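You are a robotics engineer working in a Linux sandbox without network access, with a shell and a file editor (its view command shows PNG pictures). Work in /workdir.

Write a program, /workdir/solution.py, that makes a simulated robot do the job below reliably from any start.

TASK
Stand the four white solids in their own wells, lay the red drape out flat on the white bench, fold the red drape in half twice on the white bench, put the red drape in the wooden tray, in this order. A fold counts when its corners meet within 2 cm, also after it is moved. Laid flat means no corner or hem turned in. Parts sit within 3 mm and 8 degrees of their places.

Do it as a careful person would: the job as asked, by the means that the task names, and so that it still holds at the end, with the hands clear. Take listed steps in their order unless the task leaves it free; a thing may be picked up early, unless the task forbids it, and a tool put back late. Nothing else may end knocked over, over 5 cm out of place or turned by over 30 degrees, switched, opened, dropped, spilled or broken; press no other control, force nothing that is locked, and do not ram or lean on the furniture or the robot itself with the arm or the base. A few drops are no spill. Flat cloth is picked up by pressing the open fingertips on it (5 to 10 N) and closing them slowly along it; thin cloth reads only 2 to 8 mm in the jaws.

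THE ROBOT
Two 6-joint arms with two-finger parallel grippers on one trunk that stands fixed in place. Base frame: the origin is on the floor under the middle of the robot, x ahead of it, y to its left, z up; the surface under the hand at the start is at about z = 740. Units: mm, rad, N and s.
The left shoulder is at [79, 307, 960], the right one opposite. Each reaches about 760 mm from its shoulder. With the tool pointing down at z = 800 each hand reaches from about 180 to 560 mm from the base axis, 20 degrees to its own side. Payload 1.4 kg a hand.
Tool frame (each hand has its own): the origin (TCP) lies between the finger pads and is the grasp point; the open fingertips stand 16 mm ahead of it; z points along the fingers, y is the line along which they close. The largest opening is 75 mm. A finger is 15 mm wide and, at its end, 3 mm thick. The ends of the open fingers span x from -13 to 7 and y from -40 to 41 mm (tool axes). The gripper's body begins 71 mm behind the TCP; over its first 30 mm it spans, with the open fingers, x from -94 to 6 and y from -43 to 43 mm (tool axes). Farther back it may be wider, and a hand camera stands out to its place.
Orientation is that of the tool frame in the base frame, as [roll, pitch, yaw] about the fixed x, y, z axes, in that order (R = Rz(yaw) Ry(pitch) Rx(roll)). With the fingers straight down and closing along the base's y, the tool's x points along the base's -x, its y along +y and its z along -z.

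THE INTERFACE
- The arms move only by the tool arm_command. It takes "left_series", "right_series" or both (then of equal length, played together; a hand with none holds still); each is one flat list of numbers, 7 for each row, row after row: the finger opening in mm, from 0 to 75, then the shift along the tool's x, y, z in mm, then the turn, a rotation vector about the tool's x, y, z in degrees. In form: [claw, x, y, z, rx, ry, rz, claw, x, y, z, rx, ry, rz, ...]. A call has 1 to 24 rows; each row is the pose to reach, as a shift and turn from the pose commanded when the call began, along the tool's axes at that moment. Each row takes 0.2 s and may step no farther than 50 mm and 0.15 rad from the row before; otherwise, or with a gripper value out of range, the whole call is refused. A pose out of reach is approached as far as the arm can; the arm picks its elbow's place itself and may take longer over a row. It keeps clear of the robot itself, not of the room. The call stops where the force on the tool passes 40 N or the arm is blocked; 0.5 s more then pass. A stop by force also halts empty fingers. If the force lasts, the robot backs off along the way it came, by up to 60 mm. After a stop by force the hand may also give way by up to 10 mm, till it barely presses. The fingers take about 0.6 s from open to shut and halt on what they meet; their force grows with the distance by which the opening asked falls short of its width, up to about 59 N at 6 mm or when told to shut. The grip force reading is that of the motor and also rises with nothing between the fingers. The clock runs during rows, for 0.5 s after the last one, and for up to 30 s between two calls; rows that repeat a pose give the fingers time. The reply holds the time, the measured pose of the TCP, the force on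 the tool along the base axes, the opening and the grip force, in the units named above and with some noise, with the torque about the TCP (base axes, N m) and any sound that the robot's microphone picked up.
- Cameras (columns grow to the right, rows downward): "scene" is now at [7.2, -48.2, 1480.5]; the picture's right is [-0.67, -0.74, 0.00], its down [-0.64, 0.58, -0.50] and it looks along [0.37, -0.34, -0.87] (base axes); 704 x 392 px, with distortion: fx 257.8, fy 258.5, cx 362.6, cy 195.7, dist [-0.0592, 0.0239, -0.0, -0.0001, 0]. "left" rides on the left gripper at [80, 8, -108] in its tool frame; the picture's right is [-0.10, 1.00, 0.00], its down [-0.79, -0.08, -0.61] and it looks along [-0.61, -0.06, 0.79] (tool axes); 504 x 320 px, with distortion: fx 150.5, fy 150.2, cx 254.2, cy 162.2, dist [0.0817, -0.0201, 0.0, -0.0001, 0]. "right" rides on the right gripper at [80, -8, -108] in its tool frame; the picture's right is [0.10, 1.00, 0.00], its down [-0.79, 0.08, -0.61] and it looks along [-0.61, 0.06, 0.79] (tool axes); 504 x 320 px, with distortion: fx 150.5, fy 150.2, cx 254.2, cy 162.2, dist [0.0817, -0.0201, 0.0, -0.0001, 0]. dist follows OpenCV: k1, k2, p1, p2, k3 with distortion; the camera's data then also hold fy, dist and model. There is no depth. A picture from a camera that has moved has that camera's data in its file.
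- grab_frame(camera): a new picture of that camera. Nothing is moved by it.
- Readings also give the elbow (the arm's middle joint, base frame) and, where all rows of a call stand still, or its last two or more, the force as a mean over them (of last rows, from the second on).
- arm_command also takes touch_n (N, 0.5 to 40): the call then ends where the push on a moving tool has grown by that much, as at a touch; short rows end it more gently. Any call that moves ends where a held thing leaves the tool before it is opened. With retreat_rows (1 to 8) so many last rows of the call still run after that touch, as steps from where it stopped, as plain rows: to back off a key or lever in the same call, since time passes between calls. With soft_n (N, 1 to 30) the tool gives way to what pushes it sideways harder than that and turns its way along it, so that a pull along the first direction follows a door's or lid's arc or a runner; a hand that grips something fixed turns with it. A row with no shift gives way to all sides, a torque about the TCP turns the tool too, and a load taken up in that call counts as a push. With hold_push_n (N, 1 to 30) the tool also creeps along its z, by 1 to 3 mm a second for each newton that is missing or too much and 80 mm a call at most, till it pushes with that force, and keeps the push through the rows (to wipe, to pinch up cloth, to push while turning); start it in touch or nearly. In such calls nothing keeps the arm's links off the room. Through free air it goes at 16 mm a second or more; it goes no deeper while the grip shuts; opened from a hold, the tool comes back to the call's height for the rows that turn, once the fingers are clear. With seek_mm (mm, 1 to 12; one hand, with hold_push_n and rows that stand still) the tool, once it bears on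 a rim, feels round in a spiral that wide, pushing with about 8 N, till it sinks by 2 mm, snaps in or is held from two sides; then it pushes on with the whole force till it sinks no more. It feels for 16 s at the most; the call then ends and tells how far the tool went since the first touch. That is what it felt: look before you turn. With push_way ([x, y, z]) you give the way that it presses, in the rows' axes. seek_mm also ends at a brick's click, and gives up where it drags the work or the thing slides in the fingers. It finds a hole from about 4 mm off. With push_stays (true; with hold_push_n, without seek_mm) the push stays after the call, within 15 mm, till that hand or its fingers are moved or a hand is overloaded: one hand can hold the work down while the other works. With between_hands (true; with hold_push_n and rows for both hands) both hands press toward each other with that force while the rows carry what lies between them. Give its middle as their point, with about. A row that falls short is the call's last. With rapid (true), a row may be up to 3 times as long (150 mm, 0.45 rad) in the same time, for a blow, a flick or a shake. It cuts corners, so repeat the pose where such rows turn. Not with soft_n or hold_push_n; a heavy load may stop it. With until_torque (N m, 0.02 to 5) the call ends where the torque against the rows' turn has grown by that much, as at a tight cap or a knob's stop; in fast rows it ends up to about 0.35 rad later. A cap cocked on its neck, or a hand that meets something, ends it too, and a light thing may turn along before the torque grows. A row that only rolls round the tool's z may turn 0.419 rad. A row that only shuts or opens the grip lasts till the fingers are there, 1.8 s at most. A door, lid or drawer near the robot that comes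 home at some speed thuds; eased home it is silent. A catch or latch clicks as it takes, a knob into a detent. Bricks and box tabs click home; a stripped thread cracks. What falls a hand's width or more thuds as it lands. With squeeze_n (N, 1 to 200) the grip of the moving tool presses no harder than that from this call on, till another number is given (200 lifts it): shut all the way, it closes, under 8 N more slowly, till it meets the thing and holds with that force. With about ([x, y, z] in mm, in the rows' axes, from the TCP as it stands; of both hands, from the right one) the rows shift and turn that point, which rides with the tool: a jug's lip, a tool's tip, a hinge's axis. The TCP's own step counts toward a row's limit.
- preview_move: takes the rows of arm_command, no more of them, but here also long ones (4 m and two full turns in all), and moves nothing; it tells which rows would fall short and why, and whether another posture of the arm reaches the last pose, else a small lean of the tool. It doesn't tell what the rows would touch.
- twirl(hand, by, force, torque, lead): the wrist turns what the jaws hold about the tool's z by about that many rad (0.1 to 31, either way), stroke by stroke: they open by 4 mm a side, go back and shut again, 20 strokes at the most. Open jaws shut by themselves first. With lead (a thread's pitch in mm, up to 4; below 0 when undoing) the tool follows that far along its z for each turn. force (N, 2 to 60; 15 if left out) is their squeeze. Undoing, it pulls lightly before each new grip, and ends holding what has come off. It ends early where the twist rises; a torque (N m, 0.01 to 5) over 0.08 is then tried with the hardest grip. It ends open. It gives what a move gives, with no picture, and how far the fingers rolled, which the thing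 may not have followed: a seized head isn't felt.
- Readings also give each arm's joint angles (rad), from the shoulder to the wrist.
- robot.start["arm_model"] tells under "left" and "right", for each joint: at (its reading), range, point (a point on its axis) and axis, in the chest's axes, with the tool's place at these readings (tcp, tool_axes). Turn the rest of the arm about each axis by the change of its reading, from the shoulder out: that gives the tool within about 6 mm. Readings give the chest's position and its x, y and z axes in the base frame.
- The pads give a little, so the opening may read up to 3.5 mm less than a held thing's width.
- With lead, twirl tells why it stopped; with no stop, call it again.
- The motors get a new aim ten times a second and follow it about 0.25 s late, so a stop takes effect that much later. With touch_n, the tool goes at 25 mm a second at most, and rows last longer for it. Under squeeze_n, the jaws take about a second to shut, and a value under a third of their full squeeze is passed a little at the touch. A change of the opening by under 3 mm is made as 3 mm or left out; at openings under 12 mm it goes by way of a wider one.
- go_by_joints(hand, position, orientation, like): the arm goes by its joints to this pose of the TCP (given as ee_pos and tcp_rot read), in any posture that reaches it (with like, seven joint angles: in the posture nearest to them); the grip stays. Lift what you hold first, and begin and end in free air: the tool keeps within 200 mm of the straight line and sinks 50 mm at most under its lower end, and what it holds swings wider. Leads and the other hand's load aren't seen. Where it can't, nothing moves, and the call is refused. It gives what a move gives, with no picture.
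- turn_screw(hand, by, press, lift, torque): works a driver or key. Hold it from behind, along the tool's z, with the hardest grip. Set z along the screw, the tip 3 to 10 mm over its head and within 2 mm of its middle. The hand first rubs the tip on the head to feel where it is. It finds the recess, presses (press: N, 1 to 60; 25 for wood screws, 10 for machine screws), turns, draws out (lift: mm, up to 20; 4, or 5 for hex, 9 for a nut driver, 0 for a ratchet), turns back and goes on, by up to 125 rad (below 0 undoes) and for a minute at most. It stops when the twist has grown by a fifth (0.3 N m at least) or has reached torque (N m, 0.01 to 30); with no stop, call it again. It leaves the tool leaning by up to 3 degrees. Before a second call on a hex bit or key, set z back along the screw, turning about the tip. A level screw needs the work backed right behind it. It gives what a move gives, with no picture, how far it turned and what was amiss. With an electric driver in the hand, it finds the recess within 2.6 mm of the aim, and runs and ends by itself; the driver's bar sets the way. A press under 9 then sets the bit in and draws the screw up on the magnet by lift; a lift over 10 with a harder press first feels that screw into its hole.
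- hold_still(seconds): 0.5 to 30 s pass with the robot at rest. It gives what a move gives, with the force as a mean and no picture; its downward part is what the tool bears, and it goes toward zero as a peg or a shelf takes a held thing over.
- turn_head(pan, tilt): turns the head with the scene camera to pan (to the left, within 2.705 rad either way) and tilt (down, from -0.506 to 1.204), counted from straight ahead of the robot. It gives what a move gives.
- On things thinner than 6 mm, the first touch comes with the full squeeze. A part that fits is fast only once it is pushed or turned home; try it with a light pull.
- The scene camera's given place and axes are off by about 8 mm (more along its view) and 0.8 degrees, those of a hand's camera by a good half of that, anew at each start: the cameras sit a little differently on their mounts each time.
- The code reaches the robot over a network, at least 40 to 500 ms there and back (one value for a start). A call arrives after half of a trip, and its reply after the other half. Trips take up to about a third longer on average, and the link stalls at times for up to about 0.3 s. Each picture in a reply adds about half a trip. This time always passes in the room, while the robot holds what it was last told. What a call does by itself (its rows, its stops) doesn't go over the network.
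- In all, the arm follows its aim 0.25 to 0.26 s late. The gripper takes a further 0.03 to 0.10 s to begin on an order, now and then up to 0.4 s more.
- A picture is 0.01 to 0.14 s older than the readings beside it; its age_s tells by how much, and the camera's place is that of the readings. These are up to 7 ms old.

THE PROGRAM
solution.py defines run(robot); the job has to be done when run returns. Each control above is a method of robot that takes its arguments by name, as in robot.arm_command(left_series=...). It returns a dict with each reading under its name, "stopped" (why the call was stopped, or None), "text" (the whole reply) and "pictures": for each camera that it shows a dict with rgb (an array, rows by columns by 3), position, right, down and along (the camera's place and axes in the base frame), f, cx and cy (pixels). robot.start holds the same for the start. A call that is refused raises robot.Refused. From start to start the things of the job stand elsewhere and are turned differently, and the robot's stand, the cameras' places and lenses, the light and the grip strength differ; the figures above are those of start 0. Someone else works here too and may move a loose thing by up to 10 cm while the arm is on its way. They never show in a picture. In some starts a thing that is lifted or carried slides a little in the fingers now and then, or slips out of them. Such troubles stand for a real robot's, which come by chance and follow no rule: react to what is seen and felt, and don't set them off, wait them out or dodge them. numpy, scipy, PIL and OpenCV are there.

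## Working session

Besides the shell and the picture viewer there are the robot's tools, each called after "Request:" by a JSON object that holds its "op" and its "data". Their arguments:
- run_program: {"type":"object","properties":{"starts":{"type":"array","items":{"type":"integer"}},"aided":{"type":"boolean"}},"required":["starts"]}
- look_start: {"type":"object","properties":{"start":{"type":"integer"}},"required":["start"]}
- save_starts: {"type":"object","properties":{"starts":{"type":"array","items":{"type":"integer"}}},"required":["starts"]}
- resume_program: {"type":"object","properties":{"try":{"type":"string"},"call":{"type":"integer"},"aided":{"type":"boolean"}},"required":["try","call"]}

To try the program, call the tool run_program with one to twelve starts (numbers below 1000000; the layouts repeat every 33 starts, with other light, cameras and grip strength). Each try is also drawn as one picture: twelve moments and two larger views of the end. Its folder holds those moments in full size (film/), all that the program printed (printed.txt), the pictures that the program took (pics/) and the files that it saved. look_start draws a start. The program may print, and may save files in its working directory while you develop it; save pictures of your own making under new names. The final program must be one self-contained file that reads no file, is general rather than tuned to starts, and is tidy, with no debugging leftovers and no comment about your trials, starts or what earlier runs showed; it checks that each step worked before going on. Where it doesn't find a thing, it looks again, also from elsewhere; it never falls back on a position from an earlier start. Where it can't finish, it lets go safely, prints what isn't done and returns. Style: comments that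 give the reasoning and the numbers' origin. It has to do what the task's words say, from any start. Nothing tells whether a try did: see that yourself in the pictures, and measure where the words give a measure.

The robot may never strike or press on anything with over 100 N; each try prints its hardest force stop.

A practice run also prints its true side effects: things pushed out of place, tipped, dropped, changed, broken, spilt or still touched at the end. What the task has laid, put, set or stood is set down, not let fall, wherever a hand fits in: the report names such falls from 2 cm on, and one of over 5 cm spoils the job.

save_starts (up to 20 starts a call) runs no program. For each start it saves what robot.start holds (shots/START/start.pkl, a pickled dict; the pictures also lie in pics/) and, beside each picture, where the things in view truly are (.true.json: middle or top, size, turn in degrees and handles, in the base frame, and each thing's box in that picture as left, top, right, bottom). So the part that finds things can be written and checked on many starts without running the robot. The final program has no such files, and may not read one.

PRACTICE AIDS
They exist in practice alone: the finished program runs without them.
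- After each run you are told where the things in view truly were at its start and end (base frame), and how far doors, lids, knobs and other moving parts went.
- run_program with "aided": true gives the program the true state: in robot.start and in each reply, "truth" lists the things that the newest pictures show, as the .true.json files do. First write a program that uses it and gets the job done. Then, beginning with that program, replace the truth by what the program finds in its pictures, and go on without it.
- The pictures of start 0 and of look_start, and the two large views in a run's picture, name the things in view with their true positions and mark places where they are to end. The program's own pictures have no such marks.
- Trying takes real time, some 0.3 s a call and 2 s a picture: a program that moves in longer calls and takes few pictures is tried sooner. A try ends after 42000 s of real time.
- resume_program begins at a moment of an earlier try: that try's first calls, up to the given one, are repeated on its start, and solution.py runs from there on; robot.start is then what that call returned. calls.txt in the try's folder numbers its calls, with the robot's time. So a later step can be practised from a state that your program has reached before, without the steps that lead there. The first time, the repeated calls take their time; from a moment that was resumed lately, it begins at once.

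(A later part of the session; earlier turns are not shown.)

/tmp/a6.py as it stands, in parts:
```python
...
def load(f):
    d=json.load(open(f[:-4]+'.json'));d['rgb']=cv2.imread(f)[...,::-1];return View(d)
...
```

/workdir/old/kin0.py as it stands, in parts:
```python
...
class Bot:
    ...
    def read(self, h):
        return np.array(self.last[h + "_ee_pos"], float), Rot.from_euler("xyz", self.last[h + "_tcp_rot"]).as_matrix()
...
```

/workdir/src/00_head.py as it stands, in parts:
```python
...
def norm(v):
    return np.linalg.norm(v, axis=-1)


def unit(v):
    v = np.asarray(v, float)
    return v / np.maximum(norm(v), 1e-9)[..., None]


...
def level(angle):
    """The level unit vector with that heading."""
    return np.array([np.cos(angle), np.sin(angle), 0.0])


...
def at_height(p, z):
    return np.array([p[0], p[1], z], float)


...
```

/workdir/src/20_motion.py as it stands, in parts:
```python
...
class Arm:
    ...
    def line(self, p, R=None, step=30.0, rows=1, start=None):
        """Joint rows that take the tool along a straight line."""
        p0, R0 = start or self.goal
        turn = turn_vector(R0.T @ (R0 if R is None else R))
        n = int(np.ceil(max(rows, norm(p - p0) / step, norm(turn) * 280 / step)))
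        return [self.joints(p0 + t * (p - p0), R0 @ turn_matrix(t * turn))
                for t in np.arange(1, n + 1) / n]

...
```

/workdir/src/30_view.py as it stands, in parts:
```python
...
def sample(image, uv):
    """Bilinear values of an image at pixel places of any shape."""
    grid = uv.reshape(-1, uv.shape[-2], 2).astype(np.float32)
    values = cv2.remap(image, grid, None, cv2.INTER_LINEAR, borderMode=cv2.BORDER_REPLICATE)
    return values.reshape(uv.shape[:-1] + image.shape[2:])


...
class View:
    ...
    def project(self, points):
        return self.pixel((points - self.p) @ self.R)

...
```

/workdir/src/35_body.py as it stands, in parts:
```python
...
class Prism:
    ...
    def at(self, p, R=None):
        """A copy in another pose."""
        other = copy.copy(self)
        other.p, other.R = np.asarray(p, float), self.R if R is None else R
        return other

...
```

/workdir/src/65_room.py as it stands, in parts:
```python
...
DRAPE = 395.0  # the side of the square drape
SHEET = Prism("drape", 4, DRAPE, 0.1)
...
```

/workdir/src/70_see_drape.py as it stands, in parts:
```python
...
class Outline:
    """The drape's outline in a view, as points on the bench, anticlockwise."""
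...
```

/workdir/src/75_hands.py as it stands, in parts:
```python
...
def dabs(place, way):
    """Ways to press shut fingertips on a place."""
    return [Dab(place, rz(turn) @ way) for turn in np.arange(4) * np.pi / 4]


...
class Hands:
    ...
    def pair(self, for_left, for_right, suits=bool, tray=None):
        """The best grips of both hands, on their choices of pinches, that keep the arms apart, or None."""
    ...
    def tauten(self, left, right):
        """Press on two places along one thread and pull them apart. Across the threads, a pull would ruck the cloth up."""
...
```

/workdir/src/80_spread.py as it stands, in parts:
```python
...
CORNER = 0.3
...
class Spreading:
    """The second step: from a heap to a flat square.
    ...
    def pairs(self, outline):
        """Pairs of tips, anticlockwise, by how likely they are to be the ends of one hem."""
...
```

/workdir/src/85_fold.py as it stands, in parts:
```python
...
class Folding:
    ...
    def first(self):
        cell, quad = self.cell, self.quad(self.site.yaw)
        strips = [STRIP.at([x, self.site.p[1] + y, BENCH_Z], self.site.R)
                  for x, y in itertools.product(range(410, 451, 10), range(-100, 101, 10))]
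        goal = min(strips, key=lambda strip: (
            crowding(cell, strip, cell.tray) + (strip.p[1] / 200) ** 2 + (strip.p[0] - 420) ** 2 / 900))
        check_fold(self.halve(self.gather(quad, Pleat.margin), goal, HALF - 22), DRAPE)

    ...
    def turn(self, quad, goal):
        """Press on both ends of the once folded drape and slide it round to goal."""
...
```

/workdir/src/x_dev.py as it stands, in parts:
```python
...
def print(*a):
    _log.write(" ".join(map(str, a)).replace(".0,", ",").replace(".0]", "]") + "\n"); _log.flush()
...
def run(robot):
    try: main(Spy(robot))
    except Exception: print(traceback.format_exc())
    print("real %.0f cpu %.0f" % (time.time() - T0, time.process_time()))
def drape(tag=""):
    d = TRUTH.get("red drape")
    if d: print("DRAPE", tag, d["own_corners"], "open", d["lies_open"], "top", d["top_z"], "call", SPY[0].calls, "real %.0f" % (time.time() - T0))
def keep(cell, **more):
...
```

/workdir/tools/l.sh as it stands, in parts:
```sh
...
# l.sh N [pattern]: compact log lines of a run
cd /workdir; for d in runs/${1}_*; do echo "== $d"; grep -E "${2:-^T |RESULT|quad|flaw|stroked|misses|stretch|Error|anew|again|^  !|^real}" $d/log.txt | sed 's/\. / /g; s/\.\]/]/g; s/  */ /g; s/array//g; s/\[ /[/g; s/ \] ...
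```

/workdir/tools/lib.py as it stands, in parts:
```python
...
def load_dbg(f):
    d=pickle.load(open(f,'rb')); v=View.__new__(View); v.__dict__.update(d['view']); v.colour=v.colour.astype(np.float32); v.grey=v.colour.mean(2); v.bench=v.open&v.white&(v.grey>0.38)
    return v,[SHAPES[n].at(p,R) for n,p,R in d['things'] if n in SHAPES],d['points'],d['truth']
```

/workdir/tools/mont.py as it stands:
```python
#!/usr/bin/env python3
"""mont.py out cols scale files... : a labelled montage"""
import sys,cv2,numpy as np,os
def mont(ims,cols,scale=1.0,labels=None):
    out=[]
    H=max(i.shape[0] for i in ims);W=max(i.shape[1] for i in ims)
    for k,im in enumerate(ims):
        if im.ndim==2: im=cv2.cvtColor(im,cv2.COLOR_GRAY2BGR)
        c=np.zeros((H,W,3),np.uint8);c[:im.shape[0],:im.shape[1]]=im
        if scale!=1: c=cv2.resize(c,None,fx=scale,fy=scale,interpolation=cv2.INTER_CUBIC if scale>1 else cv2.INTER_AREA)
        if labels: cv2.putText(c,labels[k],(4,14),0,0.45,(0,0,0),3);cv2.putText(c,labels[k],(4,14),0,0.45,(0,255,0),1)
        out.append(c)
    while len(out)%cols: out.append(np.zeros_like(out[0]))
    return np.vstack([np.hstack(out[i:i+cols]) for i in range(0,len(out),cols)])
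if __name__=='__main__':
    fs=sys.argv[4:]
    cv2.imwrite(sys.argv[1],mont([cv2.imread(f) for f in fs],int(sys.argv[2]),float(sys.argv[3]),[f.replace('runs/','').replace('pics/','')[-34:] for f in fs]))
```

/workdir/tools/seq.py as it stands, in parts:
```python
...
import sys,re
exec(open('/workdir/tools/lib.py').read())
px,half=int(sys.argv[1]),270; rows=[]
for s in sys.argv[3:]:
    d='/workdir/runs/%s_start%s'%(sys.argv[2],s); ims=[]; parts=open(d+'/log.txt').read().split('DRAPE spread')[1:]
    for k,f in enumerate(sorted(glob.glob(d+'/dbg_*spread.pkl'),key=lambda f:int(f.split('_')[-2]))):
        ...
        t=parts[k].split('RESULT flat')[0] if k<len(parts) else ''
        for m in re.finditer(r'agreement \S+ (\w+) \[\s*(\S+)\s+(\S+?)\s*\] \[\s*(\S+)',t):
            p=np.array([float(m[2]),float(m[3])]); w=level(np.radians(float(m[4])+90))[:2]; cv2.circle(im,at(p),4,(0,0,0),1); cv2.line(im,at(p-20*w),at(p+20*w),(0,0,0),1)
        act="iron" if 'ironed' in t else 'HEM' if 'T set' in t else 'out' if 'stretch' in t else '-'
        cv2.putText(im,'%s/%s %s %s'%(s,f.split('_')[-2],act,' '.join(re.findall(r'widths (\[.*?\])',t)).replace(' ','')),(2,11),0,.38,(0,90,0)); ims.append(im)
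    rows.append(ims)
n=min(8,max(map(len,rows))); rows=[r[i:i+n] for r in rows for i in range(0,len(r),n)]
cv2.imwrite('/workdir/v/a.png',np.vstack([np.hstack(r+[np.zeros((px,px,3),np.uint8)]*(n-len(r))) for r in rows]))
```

```bash
cd /workdir; cat > /tmp/t.py <<'E'
exec(open('/workdir/tools/lib.py').read())
import builtins
class C: chance=type('R',(),dict(uniform=lambda s,a,b:1))()
for f in sorted(glob.glob('runs/151_*/dbg_*spread.pkl')+glob.glob('runs/147_*/dbg_*spread.pkl')):
    v,_,_,T=load_dbg(f); O=Outline(v)
    if O.area<0.3*DRAPE**2 : continue
    k=pickle.load(open(f.replace('dbg','keep').replace('_spread',''),'rb')); o=np.array(T['red drape']['own_corners'],float)
    S=Spreading.__new__(Spreading); S.cell=C; S.last_held=[]; S.missed=[]; S.site=SHEET.at(*k['more']['site'])
    ids=lambda p:''.join(str(i) for i in range(4) if norm((o[i]-p)[:2])<25) or '-'
    out=[]
    for m,a,b in S.pairs(O)[:12]:
        lack,(w,bt)=abs(norm(b.p-a.p)-DRAPE+8),sorted((a.cornerness,b.cornerness)); t=S.turn(a.p,b.p)
        good=ids(a.p)+ids(b.p) in ('01','12','23','30','10','21','32','03')
        if abs(t)<1.9 and ((max(15*w,bt) if lack<25 else w)>CORNER and lack<130 or good):
            edge=O.run(a.index,(b.index-a.index)%len(O.points)*2); bul=np.cross(edge-a.p,unit(b.p-a.p))[:,2]
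            out.append('%s%d/%d c%.2f,%.2f b%d,%d'%('+' if good else 'x',norm(b.p-a.p),np.degrees(t),a.cornerness,b.cornerness,bul.max(),bul.min()))
    if O.area<0.9*DRAPE**2: print(f.split('/')[1].replace('_start','/'),f.split('_')[-2],'%.2f'%(O.area/DRAPE**2),' | '.join(out))
E
python3 /tmp/t.py | grep -v quad
```

```text
147/0 118 0.49 +393/-3 c0.96,0.86 b10,-2 | +207/94 c0.05,0.96 b5,-4
147/0 140 0.71 +379/-1 c0.46,0.22 b6,-1 | x308/92 c0.38,0.46 b13,-3
147/1 078 0.42 
147/1 103 0.48 +352/9 c0.48,0.01 b52,0 | x364/-17 c0.48,0.00 b166,0
147/1 128 0.60 +314/-6 c0.92,0.01 b6,-3
147/1 150 0.57 +386/-8 c0.94,0.03 b3,-2 | x269/89 c0.41,0.94 b15,-1
147/11 068 0.49 +185/92 c0.00,0.86 b0,-24 | +369/-8 c0.86,0.02 b45,-1 | x406/-30 c0.86,0.09 b146,0
147/11 092 0.79 +374/8 c0.90,0.98 b3,-6 | +258/93 c0.00,0.90 b1,-11 | x364/-93 c0.98,0.01 b27,0 | x398/-15 c0.90,0.00 b154,-1
147/11 146 0.79 +385/-1 c0.97,0.26 b11,-1 | +316/89 c0.24,0.97 b2,-4 | +312/-92 c0.26,0.15 b15,-20 | x380/-7 c0.97,0.00 b42,-1
147/12 086 0.52 +324/7 c0.00,0.94 b0,-10 | x405/28 c0.00,0.94 b114,0 | x397/32 c0.00,0.94 b135,0 | x394/40 c0.00,0.94 b174,0
147/12 110 0.81 +387/-1 c0.25,0.89 b9,-1 | +305/88 c0.00,0.25 b11,0
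147/2 081 0.59 +306/73 c0.01,0.86 b6,-31 | +324/-32 c0.86,0.00 b52,-2
147/2 105 0.54 +310/-12 c0.02,0.10 b37,-41
147/2 131 0.62 x382/1 c0.49,0.81 b0,-18 | +246/-85 c0.81,0.00 b0,-20 | x454/34 c0.38,0.81 b206,0
147/2 162 0.86 +370/-98 c0.43,0.49 b1,-4 | x382/-1 c0.01,0.43 b8,-6
147/2 184 0.80 +331/89 c0.04,0.85 b8,-10 | +374/-2 c0.85,0.07 b30,0 | +321/-92 c0.07,0.02 b9,-28
147/3 071 0.62 +389/5 c0.95,0.91 b3,-2 | x265/-85 c0.91,0.46 b11,-1 | x467/-28 c0.95,0.46 b218,0
147/3 108 0.89 +392/-91 c0.93,0.90 b11,-1 | +369/3 c0.00,0.93 b0,-22 | +353/86 c0.84,0.00 b12,-7
147/3 130 0.81 +386/2 c0.30,0.96 b4,-4 | +308/-86 c0.96,0.12 b4,-3 | +329/98 c0.00,0.30 b30,-3
147/4 123 0.67 +383/-5 c0.95,0.14 b13,0 | x452/-39 c0.95,0.44 b211,0
147/6 093 0.31 +342/-19 c0.83,0.00 b32,-11 | +171/49 c0.01,0.83 b0,-31
147/6 117 0.68 
147/6 142 0.71 
147/6 163 0.71 +346/-7 c0.03,0.00 b24,1 | +371/-11 c0.03,0.00 b41,1
147/6 189 0.56 
147/8 086 0.51 +359/-28 c0.94,0.86 b11,-9 | +321/81 c0.03,0.94 b22,-8 | x410/-45 c0.94,0.01 b104,0
147/9 092 0.61 +338/-20 c0.96,0.17 b3,-36 | +299/71 c0.00,0.96 b19,0 | x408/-47 c0.96,0.00 b152,0
147/9 115 0.55 x268/98 c0.60,0.98 b0,-19 | x331/14 c0.98,0.34 b38,-1 | x447/51 c0.60,0.34 b195,2
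147/9 171 0.83 +377/3 c0.69,0.46 b4,-3 | +307/90 c0.12,0.69 b3,-14 | +344/-91 c0.46,0.02 b19,0
151/1 080 0.47 x378/20 c0.69,0.24 b194,-1
151/1 124 0.51 
151/1 146 0.75 +315/93 c0.02,0.05 b4,-12 | +340/2 c0.05,0.00 b35,-1
151/1 169 0.73 +368/-4 c0.84,0.50 b18,-1 | +261/-87 c0.50,0.00 b13,-8
151/1 200 0.90 +386/0 c0.06,0.36 b6,-1 | +349/-89 c0.36,0.12 b6,-13 | +361/90 c0.16,0.06 b9,-4 | x397/6 c0.00,0.36 b44,1
151/1 232 0.86 x388/3 c0.27,0.34 b7,-16 | +370/-92 c0.34,0.16 b5,-3 | x376/-97 c0.34,0.00 b30,-3
151/10 083 0.56 +389/0 c0.88,0.05 b14,-2
151/10 113 0.89 +381/-90 c0.16,0.33 b16,-1 | +367/85 c0.78,0.02 b26,-1 | +348/0 c0.02,0.16 b0,-23
151/10 136 0.61 +385/5 c0.68,0.62 b4,-2 | x259/-82 c0.62,0.93 b14,-1 | x472/-28 c0.68,0.93 b210,-1 | x450/35 c0.52,0.62 b193,1
151/11 068 0.46 +353/-14 c0.94,0.00 b56,0 | x387/-20 c0.94,0.01 b79,0
151/11 092 0.63 x296/87 c0.52,0.59 b8,-7 | +349/0 c0.59,0.01 b6,-3 | +235/-94 c0.01,0.02 b-2,-42 | x402/-34 c0.59,0.02 b199,-19
151/11 116 0.65 
151/11 139 0.71 +345/-8 c0.94,0.02 b7,-3 | +297/85 c0.00,0.94 b3,-4 | +257/-86 c0.02,0.29 b6,-43 | x369/-23 c0.94,0.00 b88,-2 | x382/-26 c0.94,0.00 b105,-2
151/11 172 0.82 +388/100 c0.89,0.55 b3,-5 | +380/-2 c0.55,0.00 b36,0 | +250/-85 c0.00,0.00 b8,-6
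151/11 203 0.77 +383/101 c0.89,0.54 b1,-6 | x377/-5 c0.54,0.00 b64,-2
151/14 092 0.57 +389/7 c0.95,0.99 b2,-2
151/14 142 0.68 x273/86 c0.97,0.39 b0,-4 | +381/-2 c0.39,0.22 b4,-1 | x479/-37 c0.39,0.65 b214,0
151/14 177 0.85 +384/-92 c0.88,0.46 b10,-2
151/14 200 0.82 +385/1 c0.70,0.97 b2,-9 | +296/88 c0.01,0.70 b1,-3
151/16 102 0.53 +394/-6 c0.97,0.77 b12,-1 | +206/83 c0.05,0.97 b0,-16 | x408/-15 c0.97,0.00 b66,-1
151/16 135 0.77 x411/2 c0.51,0.02 b10,-7 | x379/106 c0.86,0.00 b34,-4
151/16 167 0.76 
151/16 191 0.85 +377/-2 c0.95,0.41 b8,-2 | +335/85 c0.00,0.95 b10,-9
151/16 246 0.68 x285/-85 c0.96,0.55 b9,-2 | +391/4 c0.12,0.96 b7,-2 | +177/-82 c0.96,0.00 b0,-10 | x473/36 c0.67,0.96 b206,0
151/19 088 0.55 +331/61 c0.06,0.86 b3,-15 | x398/-51 c0.86,0.15 b120,0 | x365/-47 c0.86,0.00 b105,-4
151/19 123 0.46 +324/-107 c0.01,0.97 b114,-4
151/19 147 0.69 +391/9 c0.62,0.93 b17,-3 | +312/-99 c0.93,0.00 b14,-12 | +246/84 c0.00,0.62 b0,-43 | x385/-10 c0.62,0.00 b130,-2
151/19 201 0.65 +390/0 c0.43,0.74 b9,-2 | x263/-88 c0.74,0.92 b4,-1 | x464/32 c0.96,0.74 b205,0 | x473/-33 c0.43,0.92 b216,-1
151/2 085 0.66 +367/-16 c0.95,0.75 b6,-12 | +257/73 c0.00,0.95 b0,-10 | x399/7 c0.00,0.75 b148,0
151/3 074 0.61 +391/1 c0.87,0.86 b5,-3 | +194/92 c0.00,0.87 b0,-7 | x409/20 c0.00,0.86 b125,-3
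151/3 186 0.67 +386/-3 c0.81,0.98 b3,-2 | x276/86 c0.49,0.81 b9,-3 | +172/83 c0.00,0.81 b0,-8 | x477/32 c0.49,0.98 b221,1
151/5 094 0.62 +390/3 c0.81,0.98 b5,-1
151/5 180 0.72 +387/2 c0.94,0.95 b6,-1 | +288/-89 c0.95,0.80 b5,-1 | +291/92 c0.03,0.94 b11,-1 | +266/90 c0.00,0.94 b0,-9 | x476/-34 c0.94,0.80 b232,0
151/5 231 0.65 +389/5 c0.82,0.76 b7,-2 | x275/-83 c0.76,0.82 b8,-1 | x459/36 c0.91,0.76 b200,0 | x482/-29 c0.82,0.82 b221,0
151/6 097 0.33 +362/-28 c0.77,0.02 b43,-3 | +203/53 c0.00,0.77 b0,-37 | +171/56 c0.00,0.77 b0,-29
151/6 131 0.76 +346/104 c0.24,0.04 b1,-3
151/6 154 0.82 +393/-5 c0.65,0.99 b9,-2 | +306/-90 c0.99,0.19 b0,-10 | +322/89 c0.00,0.65 b13,-4 | +346/92 c0.00,0.65 b27,-2
151/6 205 0.67 x286/-85 c0.84,0.64 b9,-2 | +396/6 c0.06,0.84 b11,-4 | +174/-82 c0.84,0.00 b0,-9 | x473/36 c0.55,0.84 b193,-1
151/6 238 0.62 +365/91 c0.57,0.01 b8,0 | x379/-97 c0.05,0.03 b9,-2
151/7 115 0.41 x392/-77 c0.93,0.02 b32,-1 | +285/35 c0.04,0.93 b18,-26
151/7 143 0.82 x390/-8 c0.52,0.01 b37,0
151/7 197 0.63 +390/-3 c0.11,0.59 b10,-1 | x475/29 c0.80,0.59 b210,1
151/9 096 0.49 +387/2 c0.58,0.94 b9,-3 | x397/14 c0.00,0.94 b83,-1 | x393/23 c0.00,0.94 b135,-1 | x401/28 c0.01,0.94 b168,-2
151/9 133 0.79 x279/79 c0.88,0.76 b4,-2 | +372/-100 c0.28,0.68 b11,-2 | x387/3 c0.76,0.28 b11,-20 | x468/-47 c0.76,0.68 b295,1
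151/9 164 0.78 +384/86 c0.38,0.41 b1,-3
151/9 186 0.53 x273/85 c0.55,0.85 b0,-14
151/9 220 0.83 
151/9 244 0.60 
```

```bash
cd /workdir; cat > tools/first.py <<'E'
"""first.py runs...: the heap with the first pinches, above the result of the first lay"""
import sys,re
exec(open('/workdir/tools/lib.py').read())
px=200; tiles=[]
for d in sorted(sum([glob.glob('/workdir/runs/%s_start*'%r) for r in sys.argv[1:]],[])):
    fs=sorted(glob.glob(d+'/dbg_*spread.pkl'),key=lambda f:int(f.split('_')[-2])); t=open(d+'/log.txt').read().split('DRAPE spread')
    if len(fs)<2: continue
    ims=[]; k=pickle.load(open(fs[0].replace('dbg','keep').replace('_spread',''),'rb')); B=k['things']['bench']['R']
    for n,(f,half) in enumerate(zip(fs,(150,250))):
        v,_,_,T=load_dbg(f); o=np.array(T['red drape']['own_corners'],float); P=Outline(v).points; c=(P.max(0)+P.min(0))/2; R=B if n==0 else np.eye(3)
        g=np.linspace(half,-half,px); G=np.dstack([*np.meshgrid(g,g,indexing='ij'),np.zeros((px,px))])@R.T+c
        im=np.uint8(np.clip(sample(v.colour,v.project(G))[...,::-1],0,1.15)**.8*225).copy()
        at=lambda p: tuple(int(x) for x in (((c-at_height(p,c[2]))@R)[[1,0]]/half+1)*px/2)
        for i,p in enumerate(o): cv2.circle(im,at(p),2,[(0,255,0),(255,0,0),(0,255,255),(255,255,0)][i],-1)
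        if n==0:
            for m in re.finditer(r'agreement \S+ (\w+) \[\s*(\S+)\s+(\S+?)\s*\] \[\s*(\S+)',t[1]):
                p=np.array([float(m[2]),float(m[3]),0]); w=level(np.radians(float(m[4])+90)); w*=np.sign(w@(at_height(c,0)-p)+60*w@B[:,0]); cv2.circle(im,at(p),3,(0,0,0),1); cv2.line(im,at(p),at(p-54*w),(0,0,0),1)
            cv2.putText(im,d.split('/')[-1].replace('_start','/')+' '+' '.join(re.findall(r'widths (\[.*?\])',t[1])).replace(' ',''),(2,11),0,.38,(0,90,0))
        ims.append(im)
    tiles.append(np.vstack(ims))
cv2.imwrite('/workdir/v/a.png',mont(tiles,8))
E
python3 tools/first.py 145 147 151
```

```text
(no output)
```

View /workdir/v/a.png

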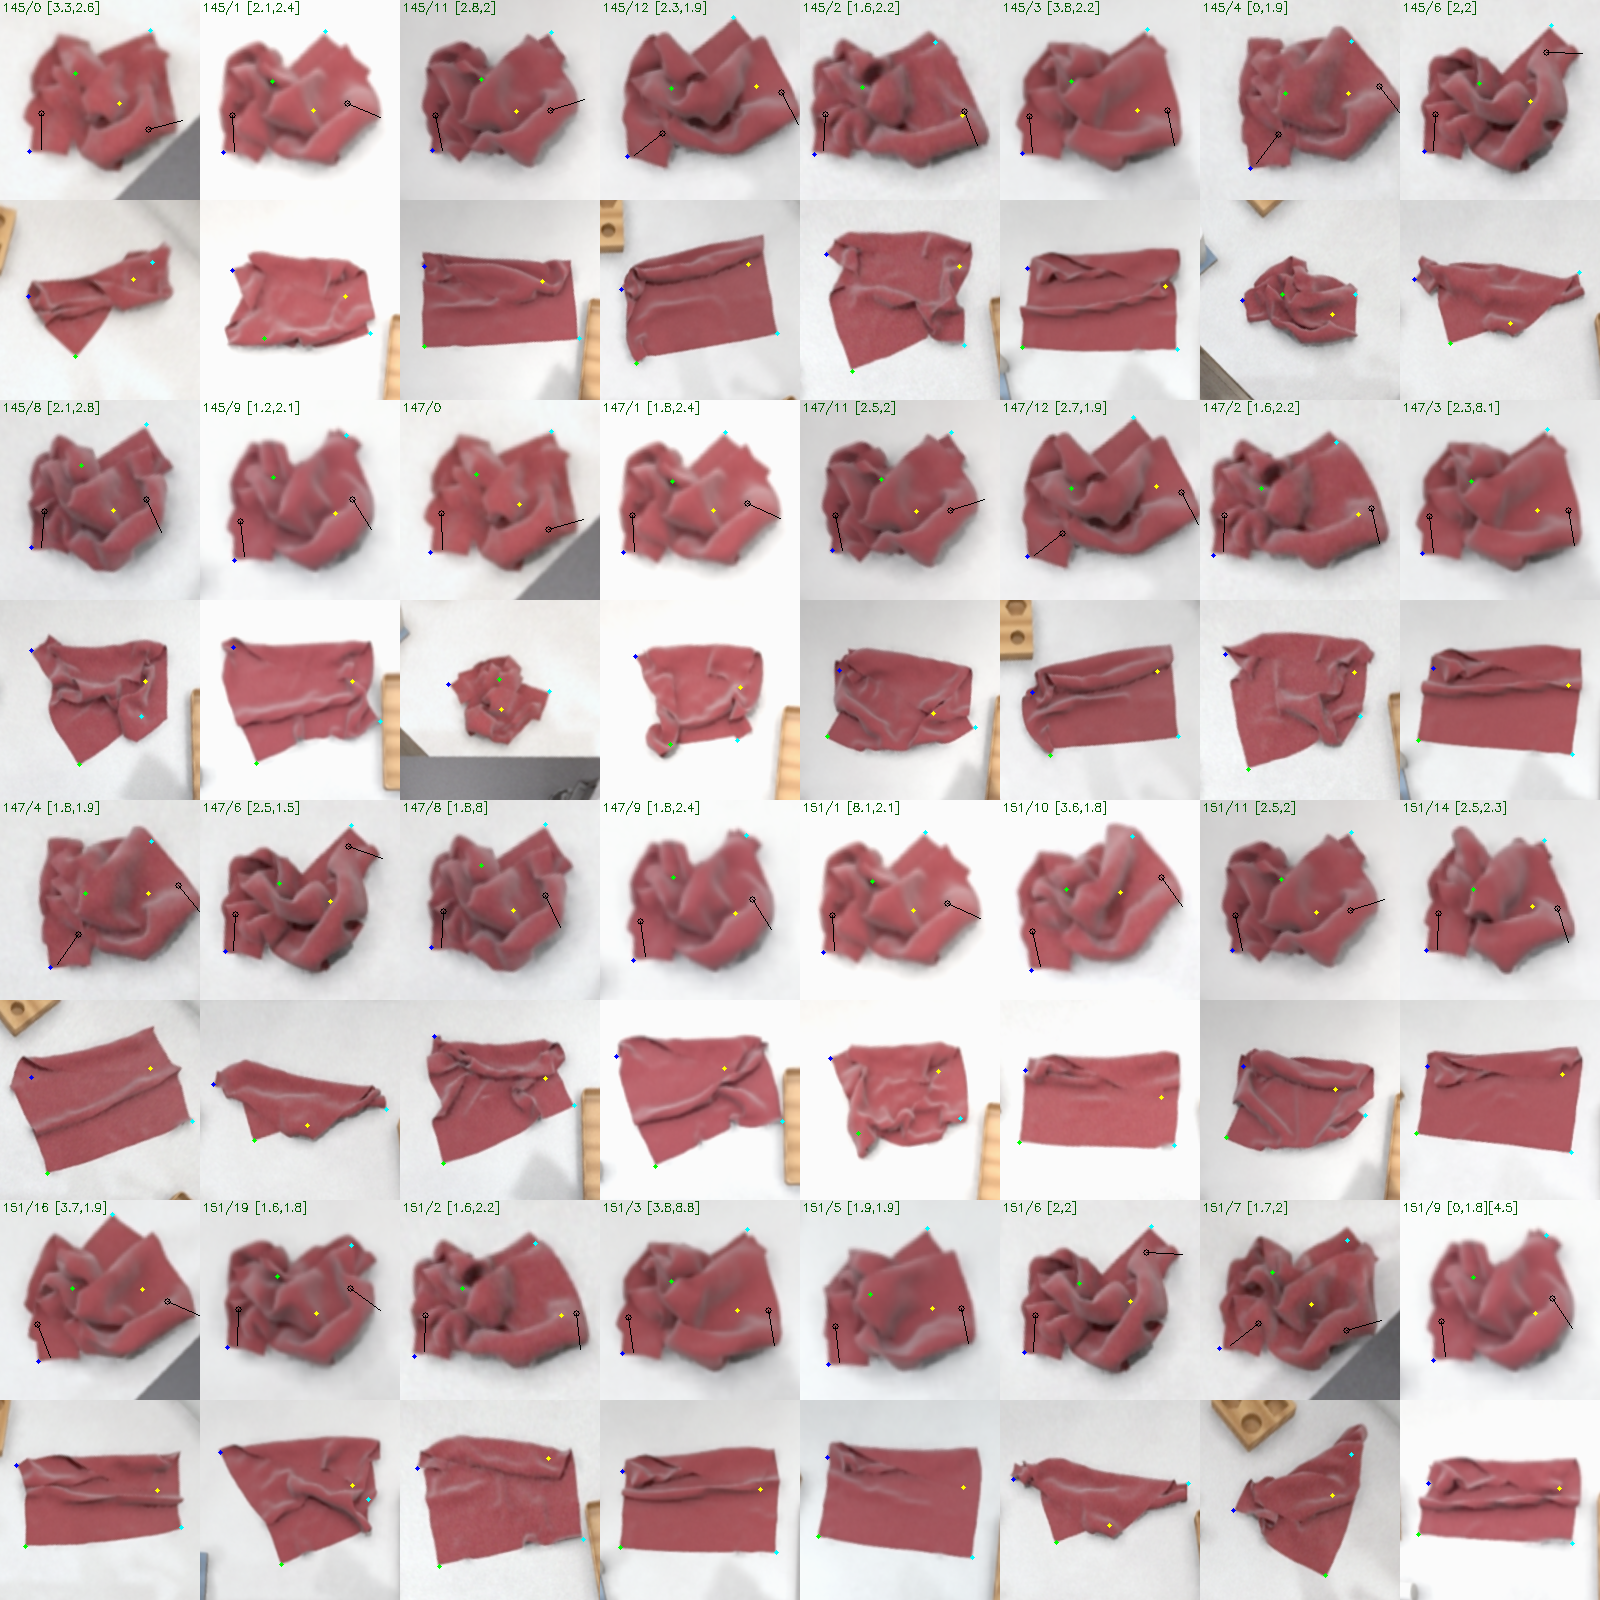

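```bash
cd /workdir
cat > /tmp/t.py <<'E'
exec(open('/workdir/tools/cells.py').read())
import builtins; P=builtins.print
def both(h,a,b):
    al=unit(a-b); r=[h.pair(dabs(a,al),dabs(b,al)),h.pair(dabs(b,al),dabs(a,al))]
    return ''.join('ny'[bool(x)] for x in r)
S=pickle.load(open('/workdir/tools/sites.pkl','rb')); P(type(S), list(S.items())[0] if isinstance(S,dict) else S[0])
E
python3 /tmp/t.py; cat tools/mk_sites.py
```

```text
<class 'dict'> (0, (array([ 410., -250.,  740.]), array([[ 1.  , -0.09,  0.  ],
       [ 0.09,  1.  ,  0.  ],
       [ 0.  ,  0.  ,  1.  ]]), [(array([721., -84., 754.]), array([[ 0.97,  0.24,  0.  ],
       [-0.24,  0.97,  0.  ],
       [ 0.  ,  0.  ,  1.  ]])), (array([   6., -458.,  756.]), array([[-0.71,  0.71,  0.  ],
       [-0.71, -0.71,  0.  ],
       [ 0.  ,  0.  ,  1.  ]]))]))
exec(open('/workdir/tools/cells.py').read())
def print(*a): pass
out={}
for s in map(int,sys.argv[2:]):
    c=cell_of(s)
    for a in c.arms: a.wall = c.bench.R[:, 0], c.bench.R[:, 0] @ c.bench.p + c.bench.across / 2
    try:
        site,goals=plan_site(c); out[s]=(site.p,site.R,[(goals[k].p,goals[k].R) for k in (c.holder,c.tray)])
    except Failed as e: __builtins__.print(s,e)
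pickle.dump(out,open(sys.argv[1],'wb'))
```

```bash
cd /workdir; wc -l src/*
```

```text
    79 src/00_head.py
   124 src/10_kin.py
   312 src/20_motion.py
   150 src/30_view.py
   189 src/35_body.py
   117 src/40_calib.py
   164 src/45_find_solids.py
   289 src/50_cell.py
   314 src/60_solids.py
    91 src/65_room.py
   133 src/70_see_drape.py
   524 src/75_hands.py
   216 src/80_spread.py
   173 src/85_fold.py
   114 src/88_stow.py
    82 src/90_job.py
   111 src/x_dev.py
     8 src/x_drape.py
     7 src/x_full.py
    21 src/x_job.py
     6 src/x_run.py
  3224 total
```

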